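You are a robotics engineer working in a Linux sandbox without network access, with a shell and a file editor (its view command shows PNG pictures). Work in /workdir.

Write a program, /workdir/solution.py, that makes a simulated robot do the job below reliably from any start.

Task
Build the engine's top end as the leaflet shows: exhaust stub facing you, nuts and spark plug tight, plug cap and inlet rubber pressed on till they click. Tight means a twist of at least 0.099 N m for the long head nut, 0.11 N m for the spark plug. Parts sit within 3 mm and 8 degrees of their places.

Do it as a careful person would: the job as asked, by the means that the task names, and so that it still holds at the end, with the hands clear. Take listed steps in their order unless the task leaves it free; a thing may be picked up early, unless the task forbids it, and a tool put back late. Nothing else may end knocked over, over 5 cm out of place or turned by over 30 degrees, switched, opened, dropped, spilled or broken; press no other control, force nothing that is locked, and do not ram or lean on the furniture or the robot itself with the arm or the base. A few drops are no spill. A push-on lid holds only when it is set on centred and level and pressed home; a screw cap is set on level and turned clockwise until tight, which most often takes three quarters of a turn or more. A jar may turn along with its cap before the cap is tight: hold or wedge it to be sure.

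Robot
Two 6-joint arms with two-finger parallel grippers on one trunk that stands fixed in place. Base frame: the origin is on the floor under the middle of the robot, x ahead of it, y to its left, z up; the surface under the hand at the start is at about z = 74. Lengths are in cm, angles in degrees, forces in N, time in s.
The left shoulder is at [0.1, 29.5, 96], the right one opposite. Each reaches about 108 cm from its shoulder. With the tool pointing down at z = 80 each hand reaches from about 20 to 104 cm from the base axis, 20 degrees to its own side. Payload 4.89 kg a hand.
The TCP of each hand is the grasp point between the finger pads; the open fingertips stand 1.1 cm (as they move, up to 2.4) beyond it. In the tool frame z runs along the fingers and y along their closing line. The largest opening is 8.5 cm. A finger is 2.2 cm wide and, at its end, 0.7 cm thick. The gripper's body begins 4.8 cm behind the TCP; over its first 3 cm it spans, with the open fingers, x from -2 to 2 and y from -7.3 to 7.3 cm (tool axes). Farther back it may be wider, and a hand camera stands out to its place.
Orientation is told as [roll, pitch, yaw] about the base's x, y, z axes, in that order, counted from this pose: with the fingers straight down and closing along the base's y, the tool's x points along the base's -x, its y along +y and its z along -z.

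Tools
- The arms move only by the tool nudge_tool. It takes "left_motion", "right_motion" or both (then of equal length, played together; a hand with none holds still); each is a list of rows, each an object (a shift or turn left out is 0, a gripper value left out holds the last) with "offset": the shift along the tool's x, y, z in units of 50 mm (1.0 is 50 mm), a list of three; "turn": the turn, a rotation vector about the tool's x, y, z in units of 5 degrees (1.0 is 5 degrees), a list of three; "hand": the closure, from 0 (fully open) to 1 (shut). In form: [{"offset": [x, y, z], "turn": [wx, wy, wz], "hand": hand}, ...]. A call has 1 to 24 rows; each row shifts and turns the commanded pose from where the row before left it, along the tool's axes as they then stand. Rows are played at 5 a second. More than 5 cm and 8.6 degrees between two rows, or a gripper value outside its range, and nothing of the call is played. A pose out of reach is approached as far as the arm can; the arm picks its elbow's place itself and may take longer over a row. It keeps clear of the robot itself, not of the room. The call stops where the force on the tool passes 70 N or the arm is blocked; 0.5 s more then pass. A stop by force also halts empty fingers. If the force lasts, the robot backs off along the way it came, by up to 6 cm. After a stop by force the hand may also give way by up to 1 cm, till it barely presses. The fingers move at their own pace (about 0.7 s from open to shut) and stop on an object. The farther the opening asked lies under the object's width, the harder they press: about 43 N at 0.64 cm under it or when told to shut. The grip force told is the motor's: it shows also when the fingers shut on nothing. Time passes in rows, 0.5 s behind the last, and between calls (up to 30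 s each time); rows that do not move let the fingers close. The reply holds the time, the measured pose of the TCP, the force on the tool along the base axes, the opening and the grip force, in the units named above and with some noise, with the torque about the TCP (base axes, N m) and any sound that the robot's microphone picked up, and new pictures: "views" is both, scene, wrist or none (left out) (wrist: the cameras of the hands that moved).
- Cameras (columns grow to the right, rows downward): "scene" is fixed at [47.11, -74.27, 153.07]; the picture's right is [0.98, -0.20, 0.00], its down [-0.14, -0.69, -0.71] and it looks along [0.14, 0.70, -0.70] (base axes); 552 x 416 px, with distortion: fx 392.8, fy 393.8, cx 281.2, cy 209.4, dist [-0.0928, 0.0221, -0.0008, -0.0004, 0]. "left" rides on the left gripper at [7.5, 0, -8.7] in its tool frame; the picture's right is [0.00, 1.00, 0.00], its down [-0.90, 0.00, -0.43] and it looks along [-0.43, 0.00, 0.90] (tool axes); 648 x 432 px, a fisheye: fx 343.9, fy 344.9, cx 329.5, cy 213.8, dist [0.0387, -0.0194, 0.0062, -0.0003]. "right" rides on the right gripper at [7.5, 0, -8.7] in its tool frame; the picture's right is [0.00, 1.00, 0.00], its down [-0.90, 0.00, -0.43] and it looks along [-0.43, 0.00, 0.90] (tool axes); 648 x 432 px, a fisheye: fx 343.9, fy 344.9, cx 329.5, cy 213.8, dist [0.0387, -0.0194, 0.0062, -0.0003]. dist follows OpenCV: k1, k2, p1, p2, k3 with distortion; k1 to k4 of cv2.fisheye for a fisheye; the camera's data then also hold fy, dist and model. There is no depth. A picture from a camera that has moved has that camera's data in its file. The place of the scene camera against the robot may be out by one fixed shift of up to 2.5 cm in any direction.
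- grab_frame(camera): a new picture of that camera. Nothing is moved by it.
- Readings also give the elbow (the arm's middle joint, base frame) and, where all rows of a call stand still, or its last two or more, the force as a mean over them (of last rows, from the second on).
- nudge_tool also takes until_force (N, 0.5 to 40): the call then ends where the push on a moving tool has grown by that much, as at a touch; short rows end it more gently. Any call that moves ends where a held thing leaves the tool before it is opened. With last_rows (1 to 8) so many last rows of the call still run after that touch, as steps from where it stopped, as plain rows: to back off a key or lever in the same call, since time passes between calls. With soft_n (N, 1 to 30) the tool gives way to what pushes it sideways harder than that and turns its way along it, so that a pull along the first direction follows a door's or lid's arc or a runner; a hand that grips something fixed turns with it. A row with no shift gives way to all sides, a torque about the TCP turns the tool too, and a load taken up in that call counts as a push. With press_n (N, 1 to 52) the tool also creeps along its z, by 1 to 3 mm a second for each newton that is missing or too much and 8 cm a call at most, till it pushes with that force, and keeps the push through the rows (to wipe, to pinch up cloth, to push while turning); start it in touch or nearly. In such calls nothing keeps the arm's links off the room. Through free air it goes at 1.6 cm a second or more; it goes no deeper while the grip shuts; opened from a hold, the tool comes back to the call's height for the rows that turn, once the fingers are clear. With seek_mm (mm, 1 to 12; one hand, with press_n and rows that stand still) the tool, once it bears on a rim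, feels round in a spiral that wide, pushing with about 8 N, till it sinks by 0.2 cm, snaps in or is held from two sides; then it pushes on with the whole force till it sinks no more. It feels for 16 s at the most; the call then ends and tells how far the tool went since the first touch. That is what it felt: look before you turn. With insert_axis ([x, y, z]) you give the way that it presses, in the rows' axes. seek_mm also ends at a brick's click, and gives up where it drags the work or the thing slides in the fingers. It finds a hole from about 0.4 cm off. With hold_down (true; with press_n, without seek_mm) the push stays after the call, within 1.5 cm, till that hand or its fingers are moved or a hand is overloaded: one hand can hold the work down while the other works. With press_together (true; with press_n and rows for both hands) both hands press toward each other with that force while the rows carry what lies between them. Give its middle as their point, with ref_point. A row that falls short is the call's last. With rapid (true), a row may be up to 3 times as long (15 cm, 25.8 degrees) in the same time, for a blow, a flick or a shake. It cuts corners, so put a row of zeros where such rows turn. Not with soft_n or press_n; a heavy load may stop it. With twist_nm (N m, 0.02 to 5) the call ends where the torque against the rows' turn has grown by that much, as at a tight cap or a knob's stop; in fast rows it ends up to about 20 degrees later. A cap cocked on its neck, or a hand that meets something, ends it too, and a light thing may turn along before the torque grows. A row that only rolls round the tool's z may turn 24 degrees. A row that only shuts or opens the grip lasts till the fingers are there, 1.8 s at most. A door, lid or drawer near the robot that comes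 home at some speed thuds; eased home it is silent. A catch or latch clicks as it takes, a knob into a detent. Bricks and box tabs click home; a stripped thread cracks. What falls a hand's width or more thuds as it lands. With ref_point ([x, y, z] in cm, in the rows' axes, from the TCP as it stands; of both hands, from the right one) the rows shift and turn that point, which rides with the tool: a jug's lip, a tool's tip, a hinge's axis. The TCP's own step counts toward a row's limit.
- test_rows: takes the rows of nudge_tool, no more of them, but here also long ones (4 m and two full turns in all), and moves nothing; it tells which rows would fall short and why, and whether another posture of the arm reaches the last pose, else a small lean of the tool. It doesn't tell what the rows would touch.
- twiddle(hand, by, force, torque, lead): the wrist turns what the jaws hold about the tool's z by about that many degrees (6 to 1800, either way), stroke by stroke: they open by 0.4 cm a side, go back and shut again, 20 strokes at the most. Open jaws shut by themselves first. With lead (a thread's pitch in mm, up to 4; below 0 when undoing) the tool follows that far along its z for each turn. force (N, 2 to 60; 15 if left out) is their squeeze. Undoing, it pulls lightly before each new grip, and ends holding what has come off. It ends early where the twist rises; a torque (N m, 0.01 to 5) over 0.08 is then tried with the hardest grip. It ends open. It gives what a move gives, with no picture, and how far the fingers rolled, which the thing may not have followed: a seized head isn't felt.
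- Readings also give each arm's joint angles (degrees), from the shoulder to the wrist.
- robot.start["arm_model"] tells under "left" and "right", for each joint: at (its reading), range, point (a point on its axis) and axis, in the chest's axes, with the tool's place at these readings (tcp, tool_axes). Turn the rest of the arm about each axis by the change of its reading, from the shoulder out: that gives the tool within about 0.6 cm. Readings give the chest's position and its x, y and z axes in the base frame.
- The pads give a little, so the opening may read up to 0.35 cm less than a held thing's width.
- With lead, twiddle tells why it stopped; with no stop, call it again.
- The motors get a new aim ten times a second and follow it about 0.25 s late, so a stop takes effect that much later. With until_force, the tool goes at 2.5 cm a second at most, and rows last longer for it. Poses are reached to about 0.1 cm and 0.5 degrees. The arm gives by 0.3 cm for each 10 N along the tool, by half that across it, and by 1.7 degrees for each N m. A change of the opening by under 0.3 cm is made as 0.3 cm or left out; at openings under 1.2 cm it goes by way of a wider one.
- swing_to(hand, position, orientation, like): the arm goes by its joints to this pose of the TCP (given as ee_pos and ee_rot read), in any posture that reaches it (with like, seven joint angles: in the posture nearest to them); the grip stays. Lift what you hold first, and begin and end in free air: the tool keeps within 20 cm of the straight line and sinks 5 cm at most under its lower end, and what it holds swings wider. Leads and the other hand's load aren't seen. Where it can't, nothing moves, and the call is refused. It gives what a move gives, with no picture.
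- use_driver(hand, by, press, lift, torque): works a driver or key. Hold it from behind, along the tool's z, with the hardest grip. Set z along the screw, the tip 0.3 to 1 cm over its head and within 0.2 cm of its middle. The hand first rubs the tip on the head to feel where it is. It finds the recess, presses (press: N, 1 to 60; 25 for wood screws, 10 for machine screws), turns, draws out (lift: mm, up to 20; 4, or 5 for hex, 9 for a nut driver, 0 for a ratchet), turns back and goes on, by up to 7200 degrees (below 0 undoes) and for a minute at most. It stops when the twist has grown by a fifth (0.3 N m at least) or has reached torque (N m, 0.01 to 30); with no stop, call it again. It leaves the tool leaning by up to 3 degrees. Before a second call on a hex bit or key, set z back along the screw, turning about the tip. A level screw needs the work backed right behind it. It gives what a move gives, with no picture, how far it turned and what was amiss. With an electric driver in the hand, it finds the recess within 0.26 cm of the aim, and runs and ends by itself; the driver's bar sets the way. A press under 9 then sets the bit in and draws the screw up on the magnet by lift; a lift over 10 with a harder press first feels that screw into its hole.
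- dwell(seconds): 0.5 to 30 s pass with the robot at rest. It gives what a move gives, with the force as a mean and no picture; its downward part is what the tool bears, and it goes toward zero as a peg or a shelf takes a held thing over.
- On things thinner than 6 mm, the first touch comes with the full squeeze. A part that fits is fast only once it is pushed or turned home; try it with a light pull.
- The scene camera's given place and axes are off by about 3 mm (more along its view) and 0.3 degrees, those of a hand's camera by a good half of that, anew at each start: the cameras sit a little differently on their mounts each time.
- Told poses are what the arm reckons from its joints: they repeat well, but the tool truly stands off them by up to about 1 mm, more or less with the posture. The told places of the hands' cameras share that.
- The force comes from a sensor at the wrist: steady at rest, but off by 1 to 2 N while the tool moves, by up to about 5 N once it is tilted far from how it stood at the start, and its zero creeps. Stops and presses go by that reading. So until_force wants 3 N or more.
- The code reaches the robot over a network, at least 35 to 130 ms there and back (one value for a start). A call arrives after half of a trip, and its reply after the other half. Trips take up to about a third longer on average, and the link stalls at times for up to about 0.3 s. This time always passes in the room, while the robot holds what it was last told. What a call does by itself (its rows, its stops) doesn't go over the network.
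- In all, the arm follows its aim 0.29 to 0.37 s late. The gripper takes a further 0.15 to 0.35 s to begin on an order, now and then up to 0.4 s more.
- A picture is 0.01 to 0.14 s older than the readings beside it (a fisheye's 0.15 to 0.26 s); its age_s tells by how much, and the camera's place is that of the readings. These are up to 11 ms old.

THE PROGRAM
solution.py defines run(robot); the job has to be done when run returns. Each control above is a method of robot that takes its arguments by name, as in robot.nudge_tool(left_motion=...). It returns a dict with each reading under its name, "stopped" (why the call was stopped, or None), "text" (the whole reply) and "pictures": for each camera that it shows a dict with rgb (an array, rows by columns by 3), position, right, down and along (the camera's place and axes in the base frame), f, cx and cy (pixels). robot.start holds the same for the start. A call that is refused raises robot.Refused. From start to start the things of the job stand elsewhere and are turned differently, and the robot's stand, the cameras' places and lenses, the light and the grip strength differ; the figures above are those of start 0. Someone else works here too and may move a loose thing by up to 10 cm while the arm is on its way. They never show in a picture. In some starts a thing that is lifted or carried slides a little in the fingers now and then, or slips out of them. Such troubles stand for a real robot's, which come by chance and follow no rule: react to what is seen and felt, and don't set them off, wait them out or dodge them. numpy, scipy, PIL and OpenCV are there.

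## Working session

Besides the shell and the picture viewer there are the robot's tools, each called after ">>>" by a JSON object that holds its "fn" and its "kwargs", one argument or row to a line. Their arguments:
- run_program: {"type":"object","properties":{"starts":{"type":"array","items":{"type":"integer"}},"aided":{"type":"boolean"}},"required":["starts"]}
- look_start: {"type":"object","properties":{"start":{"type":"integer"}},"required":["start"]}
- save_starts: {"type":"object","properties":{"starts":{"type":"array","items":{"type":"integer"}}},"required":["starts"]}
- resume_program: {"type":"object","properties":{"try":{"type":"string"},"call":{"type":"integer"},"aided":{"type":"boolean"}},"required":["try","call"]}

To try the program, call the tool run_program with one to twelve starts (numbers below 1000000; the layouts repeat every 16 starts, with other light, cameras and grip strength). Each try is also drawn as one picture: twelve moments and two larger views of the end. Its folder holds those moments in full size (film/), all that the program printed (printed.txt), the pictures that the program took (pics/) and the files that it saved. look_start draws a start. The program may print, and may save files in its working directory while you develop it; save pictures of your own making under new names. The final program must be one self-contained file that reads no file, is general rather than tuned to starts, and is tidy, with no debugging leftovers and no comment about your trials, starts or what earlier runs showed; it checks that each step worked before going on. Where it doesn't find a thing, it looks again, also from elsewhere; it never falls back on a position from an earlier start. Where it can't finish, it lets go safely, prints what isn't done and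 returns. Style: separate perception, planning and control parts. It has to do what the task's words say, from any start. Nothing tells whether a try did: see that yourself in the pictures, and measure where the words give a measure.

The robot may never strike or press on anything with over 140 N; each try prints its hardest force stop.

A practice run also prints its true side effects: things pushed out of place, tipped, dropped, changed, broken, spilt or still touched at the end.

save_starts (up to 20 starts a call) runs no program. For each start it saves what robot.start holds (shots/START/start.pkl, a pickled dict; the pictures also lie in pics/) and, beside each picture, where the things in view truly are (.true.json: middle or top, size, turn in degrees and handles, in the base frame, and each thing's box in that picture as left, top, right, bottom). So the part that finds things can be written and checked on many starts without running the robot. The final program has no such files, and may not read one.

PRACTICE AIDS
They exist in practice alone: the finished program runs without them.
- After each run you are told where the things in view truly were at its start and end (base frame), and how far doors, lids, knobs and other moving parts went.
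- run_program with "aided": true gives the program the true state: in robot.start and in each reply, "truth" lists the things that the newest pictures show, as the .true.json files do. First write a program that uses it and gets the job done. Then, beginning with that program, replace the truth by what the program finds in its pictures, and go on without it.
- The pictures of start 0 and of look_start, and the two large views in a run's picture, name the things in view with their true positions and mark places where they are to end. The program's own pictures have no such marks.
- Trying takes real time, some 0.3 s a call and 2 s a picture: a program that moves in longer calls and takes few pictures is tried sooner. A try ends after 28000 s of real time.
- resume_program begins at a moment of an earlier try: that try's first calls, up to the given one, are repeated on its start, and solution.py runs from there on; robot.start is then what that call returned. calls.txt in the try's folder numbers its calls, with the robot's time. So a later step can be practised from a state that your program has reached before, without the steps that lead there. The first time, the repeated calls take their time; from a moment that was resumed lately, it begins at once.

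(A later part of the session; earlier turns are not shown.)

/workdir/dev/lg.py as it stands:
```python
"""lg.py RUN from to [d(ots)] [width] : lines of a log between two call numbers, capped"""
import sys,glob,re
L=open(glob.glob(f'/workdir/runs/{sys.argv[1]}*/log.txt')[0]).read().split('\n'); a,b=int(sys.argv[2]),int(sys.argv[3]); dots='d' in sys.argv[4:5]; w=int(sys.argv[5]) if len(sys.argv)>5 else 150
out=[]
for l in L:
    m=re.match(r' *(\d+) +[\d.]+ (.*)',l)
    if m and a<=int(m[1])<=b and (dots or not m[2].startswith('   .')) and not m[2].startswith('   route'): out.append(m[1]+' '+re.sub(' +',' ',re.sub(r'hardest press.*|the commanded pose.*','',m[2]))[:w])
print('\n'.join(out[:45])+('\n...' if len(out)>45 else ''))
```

```bash
cd /workdir && cat src/e_plan3_grasp.py
```

```text
# ======================================================================================
# Planning: how to take a part, set it in its place and turn it
# ======================================================================================

@dataclass(frozen=True)
class Handle:
    """Where the fingers close on a part that stands upright."""
    width: float          # what the jaws close on
    height: float         # the spot between the pads ...
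    depth: float          # ... and how far below it the fingers may reach
    leans: tuple          # how the fingers may lean about their closing line
    aside: float = 0.0    # a part with a bore is taken by its wall, this far from its middle
    bare: float = 0.0     # taken from the side, this much of its foot stays clear of the fingers
    squeeze: float = 0.0  # the opening asked for


HANDLES = {RUBBER: Handle(3.56, 2.1, 0.9, (0, 15, 30), bare=0.6, squeeze=3.1),
           DOWEL: Handle(1.12, 1.1, 0.85, (24, 32, 0), bare=-0.3),
           GREEN: Handle(2.23, 0.1, 0.3, (0, 25, 45), aside=3.27),
           BARREL: Handle(2.77, 6.2, 0.9, (0, 10, 25, 45), aside=3.42),
           COPPER: Handle(1.94, 0.1, 0.27, (0, 25, 45), aside=3.03),
           HEAD: Handle(2.81, 2.05, 0.62, (0, 10, 20)),
           WASHER: Handle(1.6, 0.1, 0.52, (0, 14, 26)),
           NUT: Handle(1.4, 2.1, 1.1, (0, 15, 30), bare=0.75),
           PLUG: Handle(1.12, 4.0, 1.1, (0, 15, 30), bare=2.9),
           CAP: Handle(2.0, 3.3, 1.3, (0, 15, 30), bare=1.5)}


@dataclass
class Grip:
    part: np.ndarray        # the part's pose, or one that looks the same
    tool: np.ndarray
    width: float
    cost: float
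    span: float = 0.0       # given if the part may turn as the jaws close: what they have to open round
    shallow: bool = False   # the fingertips have to touch the floor beside the part
    opening: float = 0.0
    back: np.ndarray = None  # the direction from which the hand comes

    @property
    def hold(self):
        return inverse(self.tool) @ self.part


def pinch(frame, lean, depth, width):
    """The tool closing along the frame's y on its origin, the lowest corner of the fingers `depth` below that."""
    sine, cosine = math.sin(math.radians(abs(lean))), math.cos(math.radians(lean))
    beside = min(1.1, 0.5 * depth / max(sine, 1e-6))
    beyond = (depth - beside * sine) / cosine
    return frame @ DOWN @ turn(Y, lean) @ shift(x=math.copysign(1.1 - beside, lean), z=beyond - fingertip(width))


def fingertips_on(frame, lean, width):
    """The tool closing along the frame's y, with the lowest part of its rounded fingertips at the origin."""
    return frame @ DOWN @ turn(Y, lean) @ shift(x=0.8 * np.sign(lean), z=-fingertip(width))


def both_ways(leans):
    return sorted({sign * lean for lean in leans for sign in (-1, 1)})


def standing_grips(kind, part, floor):
    """Grips from the part's top side. A thin part on a floor is taken with the corners of leaning fingers."""
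    handle = HANDLES[kind]
    step = 90 if handle.aside else 180 if kind is HEAD else 15
    for yaw, side in itertools.product(range(0, 360, step), both_ways([handle.aside])):
        frame = part @ turn(Z, yaw) @ shift(0, side, handle.height)
        room = frame[2, 3] - floor
        shallow, depth = room < 0.25, handle.depth if kind.radius else min(handle.depth, room - 0.02)
        leans = (13, 18, 26) if shallow else handle.leans
        for lean in both_ways(leans):
            tool = (fingertips_on(moved(frame, (0.2 - room) * Z), lean, handle.width) if shallow
                    else pinch(frame, lean, depth, handle.width))
            cost = (0.1 + 0.2 * shallow) * leans.index(abs(lean)) + 0.05 * (lean < 0) + 2 * abs(frame[2, 1]) + shallow
            yield Grip(part, tool, handle.width, cost + abs(lean) / 30 * bool(handle.aside), shallow=shallow)


def lying_grips(kind, part):
    """Grips from the side that lean toward the part's top."""
    handle, axis = HANDLES[kind], part[:3, 2]
    depth = min(kind.radius - 0.12, 1.3)
    for roll, sense, lean in itertools.product((0, -12, 12), (-1, 1), (30, 40, 20, 10, 50)):
        frame = pose(part[:3, 3], np.c_[sense * axis, unit(np.cross(Z, sense * axis)), unit(Z - axis[2] * axis)])
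        lower_finger = (handle.width / 2 + 1.0) * math.sin(math.radians(abs(roll)))
        tool = pinch(frame @ turn(X, roll), sense * lean, depth - lower_finger, handle.width)
        corners = apply(inverse(part) @ tool, [(x, 0, fingertip(handle.width)) for x in (-1.1, 1.1)])
        cost = abs(roll) / 20 + abs(lean - 33) / 60 + 0.35 * (sense > 0)
        if depth - lower_finger > 0.35:
            yield Grip(part, moved(tool, (handle.bare - corners[:, 2].min()) * axis), handle.width, cost)


def moving_grips(thing):
    """Grips from all sides on a small part, which only serve to move it."""
    kind, axis = thing.kind, thing.pose[:3, 2]
    width, depth = HANDLES[kind].width, min(kind.radius - 0.12, 1.3)
    ends = both_ways((0, 0.3 * kind.height)) if abs(axis[2]) < 0.7 else [0]
    for yaw, lean, roll, end in itertools.product(np.arange(0, 360, 22.5), both_ways(range(0, 61, 12)), (0, -10, 10), ends):
        frame = upright(thing.middle + end * axis, heading(axis) + yaw) @ turn(X, roll)
        along = min(abs(frame[:3, 1] @ axis), 1.0)
        across = math.sqrt(1 - along ** 2)
        span = round(2 * (kind.height * along + 2 * kind.radius * across) + 0.2) / 2
        bite = depth - (span / 2 + 1.1) * math.sin(math.radians(abs(roll)))
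        if bite > 0.1 and (along < 0.5 or not end):
            cost = 1 + abs(lean) / 60 + 1.5 * along * across + abs(roll) / 20 + 0.4 * (end != 0)
            yield Grip(thing.pose, pinch(frame, lean, bite, width), width, cost, span)


def shunning(grips, failures):
    """The grips, dearer where they are like a tool pose that has failed."""
    def alike(tool, other):
        return gap(tool, other)[0] < 2 and abs(tool[:3, 1] @ other[:3, 1]) > 0.92 and tool[:3, 2] @ other[:3, 2] > 0.95
    grips = [replace(grip, cost=grip.cost + 0.6 * sum(alike(grip.tool, other) for other in failures)) for grip in grips]
    return sorted(grips, key=lambda grip: grip.cost)


def grips_of(thing, floor):
    """The ways to take a thing for fitting, the best first. A plain tube may go on with either end."""
    kind, parts = thing.kind, [thing.pose]
    if kind in (RUBBER, DOWEL, NUT):
        parts.append(thing.pose @ shift(z=kind.height) @ turn(X, 180))
    grips = []
    for part in parts:
        if part[2, 2] > (0.7 if kind.radius else -0.3):
            grips += standing_grips(kind, part, floor)
        elif kind.radius and part[2, 2] > -0.7:
            grips += lying_grips(kind, part)
    return sorted(grips, key=lambda grip: grip.cost)


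def way_out(tool, back, length=5.0):
    """Tool poses that rise a little and then draw back."""
    return [moved(tool, offset) for offset in (0 * Z, 0.5 * Z, *(0.8 * Z + k * length * back for k in (0, 0.3, 0.6, 1)))]


def rooms_along(planner, ways):
    """The clearance at each pose of some ways of equal length; minus infinity past a block or where the joints can't follow."""
    ways = np.asarray(ways)
    joints = planner.kinematics.solve(ways).reshape(*ways.shape[:2], -1)
    with np.errstate(invalid='ignore'):
        free = np.abs(np.diff(joints, axis=1)).max((1, 2)) < 60
    rooms = np.full(ways.shape[:2], -np.inf)
    for k in range(ways.shape[1]):
        rooms[free, k] = planner.clearance(joints[free, k])
        free &= rooms[:, k] > -0.25
    return rooms, joints


def strain(joints):
    """A cost for a posture in which the arm is nearly stretched out."""
    return max(0.0, 1 - joints[2] / 40)


def clear_grips(planner_for, grips, joints):
    """Those of the grips that the hand can come to, each with its opening and way, the best first.

    planner_for(widths, small) gives a planner for these openings among the large things, or among the small ones.
    """
    found = []
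    for (width, span), play in itertools.product({(grip.width, grip.span) for grip in grips}, (1.4, 0.8)):
        options = [replace(grip, opening=min((span or width) + play, FULL_OPENING), back=back) for grip in grips
                   if grip.span == span for back in ([Z] if grip.tool[2, 2] < -0.99 else [Z, -grip.tool[:3, 2]])]
        ways = [way_out(grip.tool, grip.back) for grip in options]
        rooms, postures = rooms_along(planner_for((width, options[0].opening), False), ways)
        good = np.flatnonzero(rooms.min(1) > -0.06)
        if len(good):
            crowding = rooms_along(planner_for((options[0].opening,), True), np.take(ways, good, 0))[0].min(1)
            for i, beside in zip(good, crowding):
                options[i].cost += (2 * max(0, 0.5 - rooms[i, 1:].min()) + 0.5 * (rooms[i, 0] < 0) + 0.3 * (play < 1)
                                    + 1.5 * ramp(-beside, -0.4, 0.2) + 0.5 * strain(postures[i, 0])
                                    + Planner.length(joints, postures[i, -1]) / 1500)
                found.append(options[i])
    return sorted(found, key=lambda grip: grip.cost)


@dataclass
class Setting:
    frame: np.ndarray   # the part's pose on the crankcase, at height 0
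    opening: float
    back: np.ndarray
    cost: float

    def tool(self, engine, height, hold):
        return engine @ shift(z=height) @ self.frame @ inverse(hold)


HOVER = 2.0


def settings_for(planner_for, place, engine, hold, width, joints):
    """The ways in which a held part can be lowered into its place and let go, the best first."""
    kind = place.kind
    tips = [(0, 0)] + [(way, lean) for lean in {WASHER: (6, 12), COPPER: (3,), GREEN: (3,)}.get(kind, ()) for way in range(-45, 46, 45)]
    frames = [(shift(*place.spot) @ turn(level(way + 270), lean) @ turn(Z, yaw), lean / 12)
              for way, lean in tips for yaw in np.arange(0, 360, 15 if kind.period < 90 else kind.period)]
    opening = width + (1.3 if HANDLES[kind].aside or kind is RUBBER else 0.9)
    options, ways = [], []
    for frame, cost in frames:
        setting = Setting(frame, opening, Z, cost)
        down = [setting.tool(engine, height, hold) for height in np.linspace(place.entry + HOVER, place.release, 5)]
        for back in [Z] + ([-down[-1][:3, 2]] if kind.radius else []):
            options.append(replace(setting, back=back))
            ways.append(down + [moved(down[-1], k * back) for k in (1.5, 3, 5)])
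    rooms, postures = rooms_along(planner_for((width, opening), False), ways)
    found = []
    for setting, room, posture in zip(options, rooms, postures):
        if room.min() > -0.06:
            setting.cost += (2 * max(0, 0.5 - room.min()) + 0.1 * max(0, 1.5 - room[-1]) + 0.5 * strain(posture[0])
                             + Planner.length(joints, posture[0]) / 1000)
            found.append(setting)
    return sorted(found, key=lambda setting: setting.cost)


def direct_grips(planner_for, grips, place, engine, joints):
    """Those of the clear grips in which the part can go straight to its place, the best first."""
    costs, found = {}, []
    for grip in grips:
        alike = tuple(np.round(grip.hold[:3, 0 if place.kind.period == 360 else 2:], 1).flat)
        if alike not in costs:
            settings = settings_for(planner_for, place, engine, grip.hold, grip.width, joints)
            costs[alike] = settings[0].cost if settings else None
        if costs[alike] is not None:
            found.append(replace(grip, cost=grip.cost + costs[alike]))
    return sorted(found, key=lambda grip: grip.cost)


def free_spots(world, near, size):
    """Spots on the bare table, clear of its edge and of the things on it, the nearest and roomiest first."""
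    spots = np.r_[near[:2], world.table] + lattice(45, 2.5)
    rooms = np.array([[shape.distance(apply(inverse(place), spots + height * Z)) for shape, place in world.placed()]
                      for height in (0.5, 4, 8)]).min(1)
    rooms = np.minimum(rooms, [world.inland(spot) - 1 for spot in spots]) - size
    costs = np.linalg.norm(spots - near, axis=1) / 30 + np.maximum(np.array([[6], [7], [8]]) - rooms, 0).max(0)
    return [spots[i] for i in np.argsort(costs) if rooms[:2, i].min() > 1]


def grips_at(spot, kind, grip, hold):
    """A held part brought down over a spot and turned in several ways: a rod as it was taken, any other part level."""
    axis = Z if kind.radius else grip.part[:3, 2]
    part = turn(np.cross(axis, Z), angle_between(axis, Z)) @ pose(axes=grip.part[:3, :3]) @ shift(z=-kind.height / 2)
    tool, hand = part @ inverse(hold), hand_spheres(grip.width)
    lowest = min(apply(part, kind.shape.corners)[:, 2].min(), (apply(tool, hand[:, :3])[:, 2] - hand[:, 3]).min())
    moves = (upright(spot, yaw) @ shift(z=-lowest) for yaw in range(0, 360, 45))
    return [replace(grip, part=move @ part, tool=move @ tool, cost=0.0) for move in moves]


@dataclass
class Shove:
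    tool: np.ndarray   # the shut fingers behind the part
    sweep: np.ndarray  # how they go from there
    back: np.ndarray
    cost: float

    @property
    def way(self):
        return [moved(self.tool, k * self.sweep) for k in (0, 0.2, 0.4, 0.6, 0.8)] + way_out(moved(self.tool, self.sweep), self.back)


def openness(planner, spot):
    """The share of some plain grips in which the hand can come to a spot."""
    tools = [upright(spot, yaw) @ turn(Y, lean) @ DOWN @ shift(z=-3.5) for yaw in range(0, 360, 30) for lean in (-30, 0, 30)]
    return float(np.mean(planner.clearance(planner.kinematics.solve(tools)) > 0.2))


def escapes(planner, world, thing):
    """The level ways along which a part can be pushed to where the hand gets at it, with their costs."""
    found = []
    for bearing in np.arange(0, 360, 7.5):
        track = thing.middle + np.outer(np.arange(13), level(bearing))
        gaps = np.min([shape.distance(apply(inverse(place), track)) for shape, place in world.placed([thing])], 0)
        free = gaps > min(gaps[0], np.ptp(thing.kind.shape.box, axis=0)[0] / 2) - 0.2
        ends = [(length / 30 - 2 * math.sqrt(openness(planner, track[length])), length) for length in (4, 8, 12)
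                if free[:length + 1].all() and world.inland(track[length]) > 6]
        if ends and min(ends)[0] < 0:
            found.append((min(ends)[0], min(ends)[1] * level(bearing)))
    return found


def slants_at(planner, spot):
    """Some poses of the shut fingers, with their tips at the origin, in which the hand can come near a spot."""
    tools = np.array([turn(level(bearing), slant) @ DOWN @ turn(Z, spin) @ shift(z=-fingertip(0))
                      for slant in range(7, 57, 7) for bearing in range(0, 360, 10) for spin in range(0, 360, 20)])
    fitting = np.zeros(len(tools), bool)
    for bearing in range(0, 360, 90):
        fitting[~fitting] = planner.clearance(planner.kinematics.solve(pose(spot + 0.7 * level(bearing)) @ tools[~fitting])) > 0.3
    return tools[fitting][::fitting.sum() // 150 + 1]


def shove_start(thing, tool, way, aside, height):
    """Where the shut fingers begin a shove: on top of a flat part, or behind any other at this height. May be None."""
    hand = hand_spheres(0.0)
    centres = apply(tool, hand[:, :3])
    lowest = min(centres - hand[:, 3:] * Z, key=lambda point: point[2])
    if thing.kind.flat:
        return moved(tool, thing.middle + HANDLES[thing.kind].aside * unit(way) + 0.2 * Z - lowest)
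    tips = (*thing.middle[:2], height - lowest[2]) + aside * unit(np.cross(Z, way)) - np.outer(np.arange(12, 0, -0.4), unit(way))
    touching = (thing.kind.shape.distance(apply(inverse(thing.pose), tips[:, None] + centres), 3) - hand[:, 3]).min(1) < 0.1
    return moved(tool, tips[np.argmax(touching) - 2]) if touching.any() and not touching[:2].any() and lowest[2] > -0.9 else None


def shoves_for(planner_for, world, thing, joints):
    """The ways in which the shut fingers can push, rake or drag a part out of a corner, the best first."""
    planner, draw = planner_for((0.0,), False), np.random.default_rng(0)
    bottom = max(apply(thing.pose, thing.kind.shape.corners)[:, 2].min(), float(world.floor(thing.middle)))
    ways, tools, options = escapes(planner, world, thing), slants_at(planner, thing.middle + Z), []
    for _ in range(min(4000, 8 * len(ways) * len(tools))):
        (cost, way), tool = ways[draw.integers(len(ways))], draw.choice(tools)
        aside, lift = draw.uniform((-1.4, 0.2), (1.4, 0.55))
        start = shove_start(thing, tool, way, aside, bottom + lift)
        if start is not None:
            options.append(Shove(start, way, Z, cost + 1 + tool[2, 2] + 0.7 * abs(aside) + lift))
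    rooms = planner.clearance(planner.kinematics.solve([shove.tool for shove in options]))
    options = sorted(itertools.compress(options, rooms > 0), key=lambda shove: shove.cost)[:900]
    options = [replace(shove, back=back) for shove in options for back in (Z, -shove.tool[:3, 2])]
    if not options:
        return []
    rooms, postures = rooms_along(planner, [way_out(shove.tool, shove.back)[::-1] + shove.way for shove in options])
    return sorted((replace(shove, cost=shove.cost + 3 * max(0, 0.2 - room.min()) + max(map(strain, posture))
                           + Planner.length(joints, posture[0]) / 1500)
                   for shove, room, posture in zip(options, rooms, postures) if room.min() > 0), key=lambda shove: shove.cost)


DOWEL_OVERLAP, ASTRIDE_STUD = 0.5, 0.5


def seated_grips(thing):
    """Grips on the end of a seated dowel, whose stud passes beside the hand."""
    width, top = HANDLES[DOWEL].width, thing.pose @ shift(z=DOWEL.height - DOWEL_OVERLAP)
    return [Grip(thing.pose, fingertips_on(top @ turn(Z, yaw), lean, width), width, abs(abs(lean) - 24) / 60)
            for yaw in range(0, 360, 15) for lean in both_ways((22, 30, 40))]


def pushes_for(planner_for, thing, joints):
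    """Tool poses with the fingertips just above a part's top, the best first."""
    width = 2.2 if thing.kind is RUBBER else 0.0
    top = thing.pose @ shift(z=thing.kind.height + 1.5)
    options = [Grip(thing.pose, fingertips_on(top @ turn(Z, yaw), lean, width), width, abs(lean) / 15, opening=width, back=Z)
               for yaw in range(0, 360, 30) for lean in both_ways((0, 8, 16, 25))]
    ways = [[moved(push.tool, -1.8 * Z)] + way_out(push.tool, Z) for push in options]
    rooms, postures = rooms_along(planner_for((width,), False), ways)
    return sorted((replace(push, cost=push.cost + strain(posture[-1]) + Planner.length(joints, posture[-1]) / 1000)
                   for push, room, posture in zip(options, rooms, postures) if room.min() > 0), key=lambda push: push.cost)


@dataclass(frozen=True)
class Thread:
    """How a part is screwed on."""
    flats: float   # its width across the flats
    height: float  # how far above its seat the fingers end
    pace: float    # degrees a row

    @property
    def opening(self):
        return self.flats * 2 / math.sqrt(3) + 0.9


SNAPPING = (RUBBER, CAP)
THREADS = {NUT: Thread(1.3, 1.8, 24.0), PLUG: Thread(2.1, 1.7, 15.0)}


@dataclass
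class Stroke:
    """The way of the fingers clockwise round a screwed part, by `sweep`."""
    axis: np.ndarray  # the part's frame at the stroke's start
    grip: np.ndarray  # the tool in that frame
    sweep: float
    cost: float
    back = Z

    @property
    def upright(self):
        return self.grip[2, 2] < -0.999

    def tool(self, angle):
        return self.axis @ turn(Z, -angle) @ self.grip

    def angle_of(self, tool):
        return wrap(-heading((inverse(self.axis) @ tool @ inverse(self.grip))[:3, 0]) - 60) + 60


def strokes_for(planner_for, seat, thread, joints):
    """The strokes that can turn a part whose seat is at this pose, the best first."""
    options = [Stroke(seat @ turn(Z, start), pinch(shift(z=thread.height + 0.8), lean, 0.8, thread.flats), sweep,
                      0.3 * (lean != 0) + abs(lean) / 40 + (120 - sweep) / 60)
               for lean in both_ways((0, 8, 14, 22, 30)) for sweep in (120, 90, 60) for start in range(0, 360, 15)]
    ways = [[stroke.tool(share * (stroke.sweep + 8)) for share in np.linspace(1, 0, 9)] + way_out(stroke.tool(0), Z)[3:]
            for stroke in options]
    rooms, postures = rooms_along(planner_for((thread.flats, thread.opening), False), ways)
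    return sorted((replace(stroke, cost=stroke.cost + 2 * max(0, 0.4 - room.min()) + 1.5 * max(map(strain, posture[:9]))
                           + Planner.length(joints, posture[-1]) / 1000)
                   for stroke, room, posture in zip(options, rooms, postures) if room.min() > 0), key=lambda stroke: stroke.cost)


def load_spheres(kind, hold):
    """Spheres in the tool frame that cover a held part."""
    low, high = kind.shape.box
    radius = min(0.7, kind.height / 2 + 0.2)
    spans = [np.linspace(a + 0.5 * radius, b - 0.5 * radius, math.ceil((b - a) / 2.4) + 1) for a, b in zip(low, high)]
    points = apply(hold, list(itertools.product(*spans)))
    return np.c_[points, np.full(len(points), radius)]
```

```bash
cd /workdir && for s in 33 36 40 41 44 45; do echo "== $s"; grep -n -B9 "does not go on" runs/034_start$s*/log.txt | cut -d- -f2- | sed 's/  */ /g' | cut -c1-170 | head -11; done
```

```text
== 33
 332 665.7 . l 4 {'press_n': 8, 'seek_mm': 3} [79.3 2.92 99.44] w 2.81 g 41.5 F [-2.1 0.6 -2.7] Tz 0.03 the left tool went since the first touch: [0.19, -0.16, -0.02] | s
 333 666.9 . l 2 {'until_force': 6} [79.29 2.93 99.43] w 2.81 g 42.4 F [-1.2 0.4 -2.5] Tz -0.02 stopped in row 2 (left hand): TOUCH
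 334 671.6 . l 4 {'press_n': 8, 'seek_mm': 3} [79.08 3.03 99.41] w 2.81 g 42.1 F [-0.1 0.1 -1.7] Tz -0.01 the left tool went since the first touch: [-0.2, 0.09, -0.02] | 
 335 672.9 . l 2 {'until_force': 6} [79.09 3.03 99.41] w 2.81 g 42.0 F [-0.6 -0.3 -2.1] Tz -0.02 stopped in row 2 (left hand): TOUCH
 336 678.8 . l 4 {'press_n': 8, 'seek_mm': 3} [79.27 2.99 99.41] w 2.81 g 41.9 F [-0.9 0.5 -1.7] Tz -0.04 the left tool went since the first touch: [0.19, -0.01, -0.02] |
 337 680.0 . l 2 {'until_force': 6} [79.27 2.97 99.41] w 2.81 g 41.9 F [-0.7 0. -1.8] Tz -0.02 stopped in row 2 (left hand): TOUCH
 338 684.9 . l 4 {'press_n': 8, 'seek_mm': 3} [79.06 2.97 99.38] w 2.81 g 41.5 F [-0.4 -0.1 -1.8] Tz -0.01 the left tool went since the first touch: [-0.21, -0.01, -0.02]
 339 686.1 . l 2 {'until_force': 6} [79.07 2.95 99.38] w 2.81 g 41.9 F [-0.7 0. -2.1] Tz -0.02 stopped in row 2 (left hand): TOUCH
 340 692.1 . l 4 {'press_n': 8, 'seek_mm': 3} [79.26 3.09 99.34] w 2.81 g 41.8 F [-1.5 0. -2. ] Tz 0.0 the left tool went since the first touch: [0.2, 0.13, -0.03] | stop
239: 341 694.6 SETBACK the head does not go on
== 36
 463 1092.5 . l 4 {'press_n': 8, 'seek_mm': 3} [70.87 3.12 96.22] w 2.76 g 42.9 F [ 1.1 -1.5 -4.2] Tz -0.02 the left tool went since the first touch: [-0.01, 0.06, -0.04]
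 464 1093.7 . l 3 {'until_force': 6} [70.87 3.12 96.23] w 2.76 g 42.8 F [-0.3 -0.8 -4.3] Tz -0.03 stopped in row 3 (left hand): TOUCH
 465 1098.8 . l 4 {'press_n': 8, 'seek_mm': 3} [70.86 3.16 96.19] w 2.76 g 42.9 F [ 5. -1.1 -6.3] Tz -0.06 the left tool went since the first touch: [-0.01, 0.04, -0.04] 
 466 1100.0 . l 3 {'until_force': 6} [70.87 3.15 96.2 ] w 2.76 g 42.9 F [ 0.1 -1. -4.6] Tz -0.01 stopped in row 3 (left hand): TOUCH
 467 1117.3 . l 4 {'press_n': 8, 'seek_mm': 3} [70.87 3.11 96.19] w 2.76 g 43.0 F [-3.3 11.3 2.3] Tz 0.33 the left tool went since the first touch: [0.0, -0.04, -0.01]
 468 1118.4 . l 3 {'until_force': 6} [70.88 3.1 96.2 ] w 2.76 g 43.2 F [ 0. -0.4 -3.9] Tz -0.01 stopped in row 3 (left hand): TOUCH
 469 1123.2 . l 4 {'press_n': 8, 'seek_mm': 3} [70.86 3.09 96.18] w 2.76 g 43.0 F [ 2.7 -1.2 -3.8] Tz -0.1 the left tool went since the first touch: [-0.01, -0.01, -0.01]
 470 1124.4 . l 3 {'until_force': 6} [70.86 3.1 96.17] w 2.76 g 43.3 F [ 0.8 -0.3 -4.8] Tz 0.02 stopped in row 3 (left hand): TOUCH
 471 1141.7 . l 4 {'press_n': 8, 'seek_mm': 3} [70.9 3.25 96.14] w 2.76 g 42.9 F [-2.1 -4. -3.9] Tz 1.02 the left tool went since the first touch: [0.05, 0.19, -0.02]
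312: 472 1147.0 SETBACK the barrel does not go on
== 40
 259 561.2 . l 3 {'until_force': 6} [74.31 6.55 96.56] w 2.76 g 35.9 F [-1. -0.6 -4.7] Tz -0.03 stopped in row 3 (left hand): TOUCH
 260 578.6 . l 4 {'press_n': 8, 'seek_mm': 3} [74.42 6.61 96.52] w 2.76 g 35.9 F [10.1 -7. -6.1] Tz 0.85 the left tool went since the first touch: [0.11, 0.05, -0.03]
 261 579.9 . l 3 {'until_force': 6} [74.4 6.61 96.33] w 2.76 g 35.7 F [ 3.7 -2.2 -4.7] Tz 0.32 stopped in row 3 (left hand): TOUCH
 262 581.0 . l 3 {'until_force': 6} [74.4 6.61 96.33] w 2.76 g 35.8 F [ 3.6 -2.1 -3.7] Tz 0.39 stopped in row 3 (left hand): TOUCH
 263 597.0 . l 4 {'press_n': 8, 'seek_mm': 3} [74.47 6.62 96.18] w 2.76 g 36.1 F [ 0.5 0.4 -3.3] Tz 0.11 the left tool went since the first touch: [0.06, 0.02, -0.14] | s
 264 598.2 . l 2 {'until_force': 6} [74.47 6.62 96.19] w 2.76 g 35.9 F [-0.6 -1. -4.2] Tz 0.16 stopped in row 2 (left hand): TOUCH
 265 604.4 . l 4 {'press_n': 8, 'seek_mm': 3} [74.52 6.63 96.2 ] w 2.76 g 35.7 F [-1.7 0.2 -3.2] Tz 0.08 the left tool went since the first touch: [0.04, 0.0, 0.01] | sto
 266 605.6 . l 2 {'until_force': 6} [74.52 6.63 96.2 ] w 2.76 g 35.9 F [-0.4 -0.5 -4. ] Tz 0.01 stopped in row 2 (left hand): TOUCH
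 267 622.9 . l 4 {'press_n': 8, 'seek_mm': 3} [74.51 6.64 96.16] w 2.76 g 35.7 F [-1.1 -0.5 2.3] Tz 0.24 the left tool went since the first touch: [0.0, 0.0, -0.04]
194: 268 628.2 SETBACK the barrel does not go on
== 41
 224 495.4 . l 4 {'press_n': 8, 'seek_mm': 3} [70.85 3.23 96.16] w 2.77 g 32.8 F [ 0.5 -0.4 -2.8] Tz -0.06 the left tool went since the first touch: [0.01, 0.1, -0.08] | 
 225 496.5 . l 2 {'until_force': 6} [70.85 3.22 96.17] w 2.77 g 32.8 F [-0.8 -0.5 -3.9] Tz -0.03 stopped in row 2 (left hand): TOUCH
 226 508.8 . l 4 {'press_n': 8, 'seek_mm': 3} [70.87 3.18 96.14] w 2.77 g 32.5 F [-2.7 -0.9 -2. ] Tz -0.04 the left tool went since the first touch: [0.03, -0.04, -0.03] 
 227 509.9 . l 2 {'until_force': 6} [70.86 3.18 96.18] w 2.77 g 32.3 F [-0.1 -0.2 -4.5] Tz -0.01 stopped in row 2 (left hand): TOUCH
 228 514.9 . l 4 {'press_n': 8, 'seek_mm': 3} [70.85 3.16 96.17] w 2.77 g 32.7 F [ 1.6 -1.3 -3.9] Tz -0.09 the left tool went since the first touch: [-0.02, -0.01, -0.03]
 229 516.1 . l 2 {'until_force': 6} [70.85 3.17 96.17] w 2.77 g 33.4 F [ 0.2 -1.3 -5. ] Tz -0.05 stopped in row 2 (left hand): TOUCH
 230 533.4 . l 4 {'press_n': 8, 'seek_mm': 3} [70.98 3.13 96.27] w 2.77 g 32.4 F [-9.6 6.2 2.4] Tz 0.1 the left tool went since the first touch: [0.12, -0.03, 0.09]
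 231 534.5 . l 3 {'until_force': 6} [70.99 3.13 96.29] w 2.77 g 32.9 F [-0.3 0.3 -4.2] Tz -0.03 stopped in row 3 (left hand): TOUCH
 232 546.3 . l 4 {'press_n': 8, 'seek_mm': 3} [70.88 3.08 96.15] w 2.77 g 32.7 F [ 0.1 -0.6 -3.9] Tz 0.0 the left tool went since the first touch: [-0.08, -0.07, -0.07] |
170: 233 551.6 SETBACK the barrel does not go on
== 44
 218 471.8 . l 4 {'press_n': 8, 'seek_mm': 3} [70.87 3.25 96.22] w 2.76 g 42.8 F [ 3.4 -0.4 -2.9] Tz 0.07 the left tool went since the first touch: [-0.02, 0.07, -0.04] |
 219 473.0 . l 3 {'until_force': 6} [70.86 3.26 96.23] w 2.76 g 42.9 F [ 2.2 -0.1 -5. ] Tz 0.01 stopped in row 3 (left hand): TOUCH
 220 485.8 . l 4 {'press_n': 8, 'seek_mm': 3} [70.89 3.19 96.22] w 2.76 g 42.3 F [ 0.3 0.8 -3. ] Tz 0.0 the left tool went since the first touch: [0.04, -0.09, -0.01] | s
 221 486.9 . l 2 {'until_force': 6} [70.87 3.18 96.2 ] w 2.76 g 42.4 F [ 0.9 0.6 -3.9] Tz 0.03 stopped in row 2 (left hand): TOUCH
 222 492.4 . l 4 {'press_n': 8, 'seek_mm': 3} [70.87 3.23 96.19] w 2.76 g 42.8 F [-2.9 2.2 -0.4] Tz 0.04 the left tool went since the first touch: [0.0, 0.05, 0.0] | stop
 223 493.6 . l 2 {'until_force': 6} [70.88 3.24 96.2 ] w 2.76 g 42.9 F [ 0.6 0.5 -3.9] Tz 0.03 stopped in row 2 (left hand): TOUCH
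 224 499.6 . l 4 {'press_n': 8, 'seek_mm': 3} [70.86 3.19 96.19] w 2.76 g 43.3 F [-0.2 1.5 -2.9] Tz 0.06 the left tool went since the first touch: [-0.02, -0.05, -0.01] |
 225 500.7 . l 2 {'until_force': 6} [70.87 3.21 96.18] w 2.76 g 42.8 F [ 0.5 0.8 -4.4] Tz 0.02 stopped in row 2 (left hand): TOUCH
 226 505.7 . l 4 {'press_n': 8, 'seek_mm': 3} [70.85 3.18 96.17] w 2.76 g 42.7 F [ 4. -1.1 -3.3] Tz 0.07 the left tool went since the first touch: [-0.02, -0.02, -0.03] |
168: 227 511.1 SETBACK the barrel does not go on
== 45
 306 707.3 . l 4 {'press_n': 8, 'seek_mm': 3} [ 84.02 3.08 101.81] w 2.55 g 43.5 F [ 0.2 -0.5 3.9] Tz -0.09 the left tool went since the first touch: [0.05, 0.34, -0.16]
 307 708.3 . l 6 {'until_force': 4} [ 84.03 3.12 101.81] w 2.55 g 43.2 F [ 0.5 0.6 -1.8] Tz -0.04 stopped in row 2 (left hand): TOUCH
 308 725.9 . l 4 {'press_n': 8, 'seek_mm': 3} [ 83.73 3.13 101.67] w 2.6 g 44.0 F [-0.3 -1.2 5.6] Tz 0.04 the left tool went since the first touch: [-0.3, 0.01, -0.13]
 309 727.2 . l 5 {'until_force': 4} [ 83.73 3.16 101.67] w 2.55 g 43.8 F [ 0.6 -0.3 -0.9] Tz -0.05 stopped in row 3 (left hand): TOUCH
 310 744.6 . l 4 {'press_n': 8, 'seek_mm': 3} [ 83.48 3.12 101.59] w 2.55 g 44.2 F [ 0.5 -1.6 4.2] Tz -0.01 the left tool went since the first touch: [-0.29, -0.04, -0.1]
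 311 745.9 . l 5 {'until_force': 4} [ 83.49 3.13 101.59] w 2.55 g 44.2 F [ 0.6 0.2 -1.3] Tz -0.03 stopped in row 3 (left hand): TOUCH
 312 763.3 . l 4 {'press_n': 8, 'seek_mm': 3} [ 83.19 3.14 101.53] w 2.6 g 43.7 F [ 2. -1.5 4.3] Tz -0.07 the left tool went since the first touch: [-0.3, -0.05, -0.05]
 313 764.5 . l 4 {'until_force': 4} [ 83.18 3.18 101.56] w 2.6 g 44.0 F [ 1. 0. -1.3] Tz -0.08 stopped in row 3 (left hand): TOUCH
 314 781.9 . l 4 {'press_n': 8, 'seek_mm': 3} [ 82.86 3.1 101.54] w 2.6 g 43.8 F [ 2.7 -0.9 5.8] Tz 0.07 the left tool went since the first touch: [-0.31, -0.08, -0.01]
223: 315 783.7 SETBACK the head does not go on
```

```bash
cd /workdir && python3 dev/lg.py 034_start44 195 216 d 190; echo; python3 dev/lg.py 034_start44 227 275 d 150 | grep -v "^[0-9]* . l . *\[" | head -40
```

```text
196  . l 21 [61.57 6.27 92.1 ] w 8.51 g 0.0 F [1.8 0.2 0.4] Tz 0.0 
198 detect barrel v[34, 35]: [59.4 3.33 77.36] c0.51 s0.92 z1.00
198 plan left cost 0.06 lean 0 open 4.2 direct True
198 -- pick [59.4 3.33 77.36] z1.00
199  . l 10 [56.11 3.75 87.45] w 4.16 g 0.1 F [0.5 0.5 0.4] Tz 0.03 
201 again v36 s0.91/0.92 d[0.04 0.02 0. ]
203  . l 7 {'until_force': 5} [56.04 3.78 81.65] w 4.16 g 0.0 F [0.3 0. 0.6] Tz 0.01 
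204  . l 2 [56.03 3.78 81.65] w 2.76 g 42.5 F [-0.5 0. 1.4] Tz -0.01 
208 held v37 s0.74 n338 d[ 0.05 -0.02 -0. ] a0.3
211 held v38 s0.75 n338 d[-0.01 -0.01 0. ] a0.1
211 engine v38 d[0. 0.] at [74.52 2.98]
212 aimed lean 0 err [ 0.04 -0.01 0.04]
213  . l 8 {'until_force': 4} [ 71.09 2.97 104.54] w 2.76 g 43.0 F [ 0.3 0.2 -5.8] Tz 0.02 
214  . l 23 {'until_force': 6} [71.09 2.99 96.7 ] w 2.76 g 42.8 F [ 0.5 0.2 -3.9] Tz 0.04 stopped in row 22 (left hand): TOUCH
215  . l 3 {'until_force': 6} [71.1 2.99 96.71] w 2.76 g 43.1 F [ 0.1 0. -4.4] Tz 0.04 stopped in row 3 (left hand): TOUCH
216  . l 4 {'press_n': 8, 'seek_mm': 3} [70.84 3.2 96.23] w 2.76 g 43.1 F [-3.9 0. 3.2] Tz 0.14 the left tool went since the first touch: [-0.21, 0.21, -0.44]

227 SETBACK the barrel does not go on
230  . l 21 {'until_force': 4} [68.81 32.71 81.63] w 2.76 g 42.9 F [ 0.1 0.3 -4.9] Tz 0.04 stopped in row 18 (left hand): TOUCH
231  . l 2 [68.81 32.71 81.63] w 4.21 g 0.1 F [0.8 0.5 0.5] Tz 0.02 
232 put down [69.26 36.08 73.8 ] z[-0. -0. 1.] y83
232 plan left cost 0.07 lean 0 open 4.2 direct True
233  . l 7 [67.74 32.58 91.91] w 8.51 g 0.0 F [-0.5 0.3 0.3] Tz -0.02 
236  . l 19 [69.12 38.58 92.19] w 8.51 g 0.1 F [0.9 0.1 0. ] Tz 0.02 
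238 detect barrel v[39, 40]: [69.34 36.15 77.36] c0.57 s0.94 z1.00
238 plan left cost 0.08 lean 0 open 4.2 direct True
238 -- pick [69.34 36.15 77.36] z1.00
239  . l 5 [65.96 36.53 87.44] w 4.16 g 0.0 F [0.3 0.3 0.6] Tz 0.02 
241 again v41 s0.93/0.94 d[-0.01 -0.02 -0. ]
243  . l 7 {'until_force': 5} [65.95 36.57 81.64] w 4.16 g 0.1 F [0.5 0.3 0.2] Tz 0.02 
244  . l 2 [65.93 36.56 81.63] w 2.76 g 43.3 F [1.6 0. 0.5] Tz -0.01 
248 held v42 s0.80 n304 d[ 0.03 0. -0. ] a0.1
252 held v43 s0.72 n304 d[-0.02 0. -0. ] a0.2
252 engine v43 d[-0. -0.02] at [74.52 2.97]
253 aimed lean 0 err [-0.06 -0.02 -0.01]
254  . l 8 {'until_force': 4} [ 74.44 6.4 104.52] w 2.76 g 42.6 F [ 0.8 0.4 -5.3] Tz 0.03 
255  . l 23 {'until_force': 6} [74.42 6.41 96.51] w 2.76 g 43.1 F [ 0.8 0. -4. ] Tz 0.02 stopped in row 23 (left hand): TOUCH
256  . l 3 {'until_force': 6} [74.42 6.42 96.51] w 2.76 g 42.6 F [ 1.1 0.1 -4.1] Tz 0.02 stopped in row 3 (left hand): TOUCH
257  . l 4 {'press_n': 8, 'seek_mm': 3} [74.57 6.47 95.6 ] w 2.76 g 42.1 F [ 1.5 0. -3.7] Tz 0.05 the left tool went since the first touch: [0.1, 0.05, -0
257 lowered [ 0.02 0.02 13.97]
258  . l 2 [74.57 6.47 95.61] w 4.12 g 0.1 F [0.7 0.2 0.8] Tz 0.03 
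259 ==== copper gasket (0.0, 0.0)
259 plan left cost 0.98 lean 0 open 3.3 direct True
260  . l 18 [84.28 28.11 89.14] w 8.51 g 0.0 F [-1.1 0.4 0.8] Tz -0.07 
263  . l 12 [85.85 37.64 90.79] w 8.51 g 0.0 F [1.2 0.3 0.3] Tz -0.01 
265 detect copper gasket v[44, 45]: [84.78 35.52 75.77] c0.12 s0.98 z1.00
265 plan left cost 1.11 lean 0 open 3.3 direct True
265 -- pick [84.78 35.52 75.77] z1.00
266  . l 23 [85.03 32.47 83.76] w 3.45 g 0.1 F [1.2 0. 0.7] Tz 0.02 
268 again v46 s0.98/0.98 d[-0.09 -0.05 -0. ]
270  . l 7 {'until_force': 5} [84.96 32.47 77.92] w 3.45 g 0.1 F [ 0.8 -0.1 0.7] Tz 0.03 
271  . l 2 [84.95 32.47 77.92] w 1.96 g 42.5 F [0.9 0.1 0.6] Tz 0.02 
275 held v47 s0.69 n195 d[-0.03 -0.01 0. ] a0.4
```

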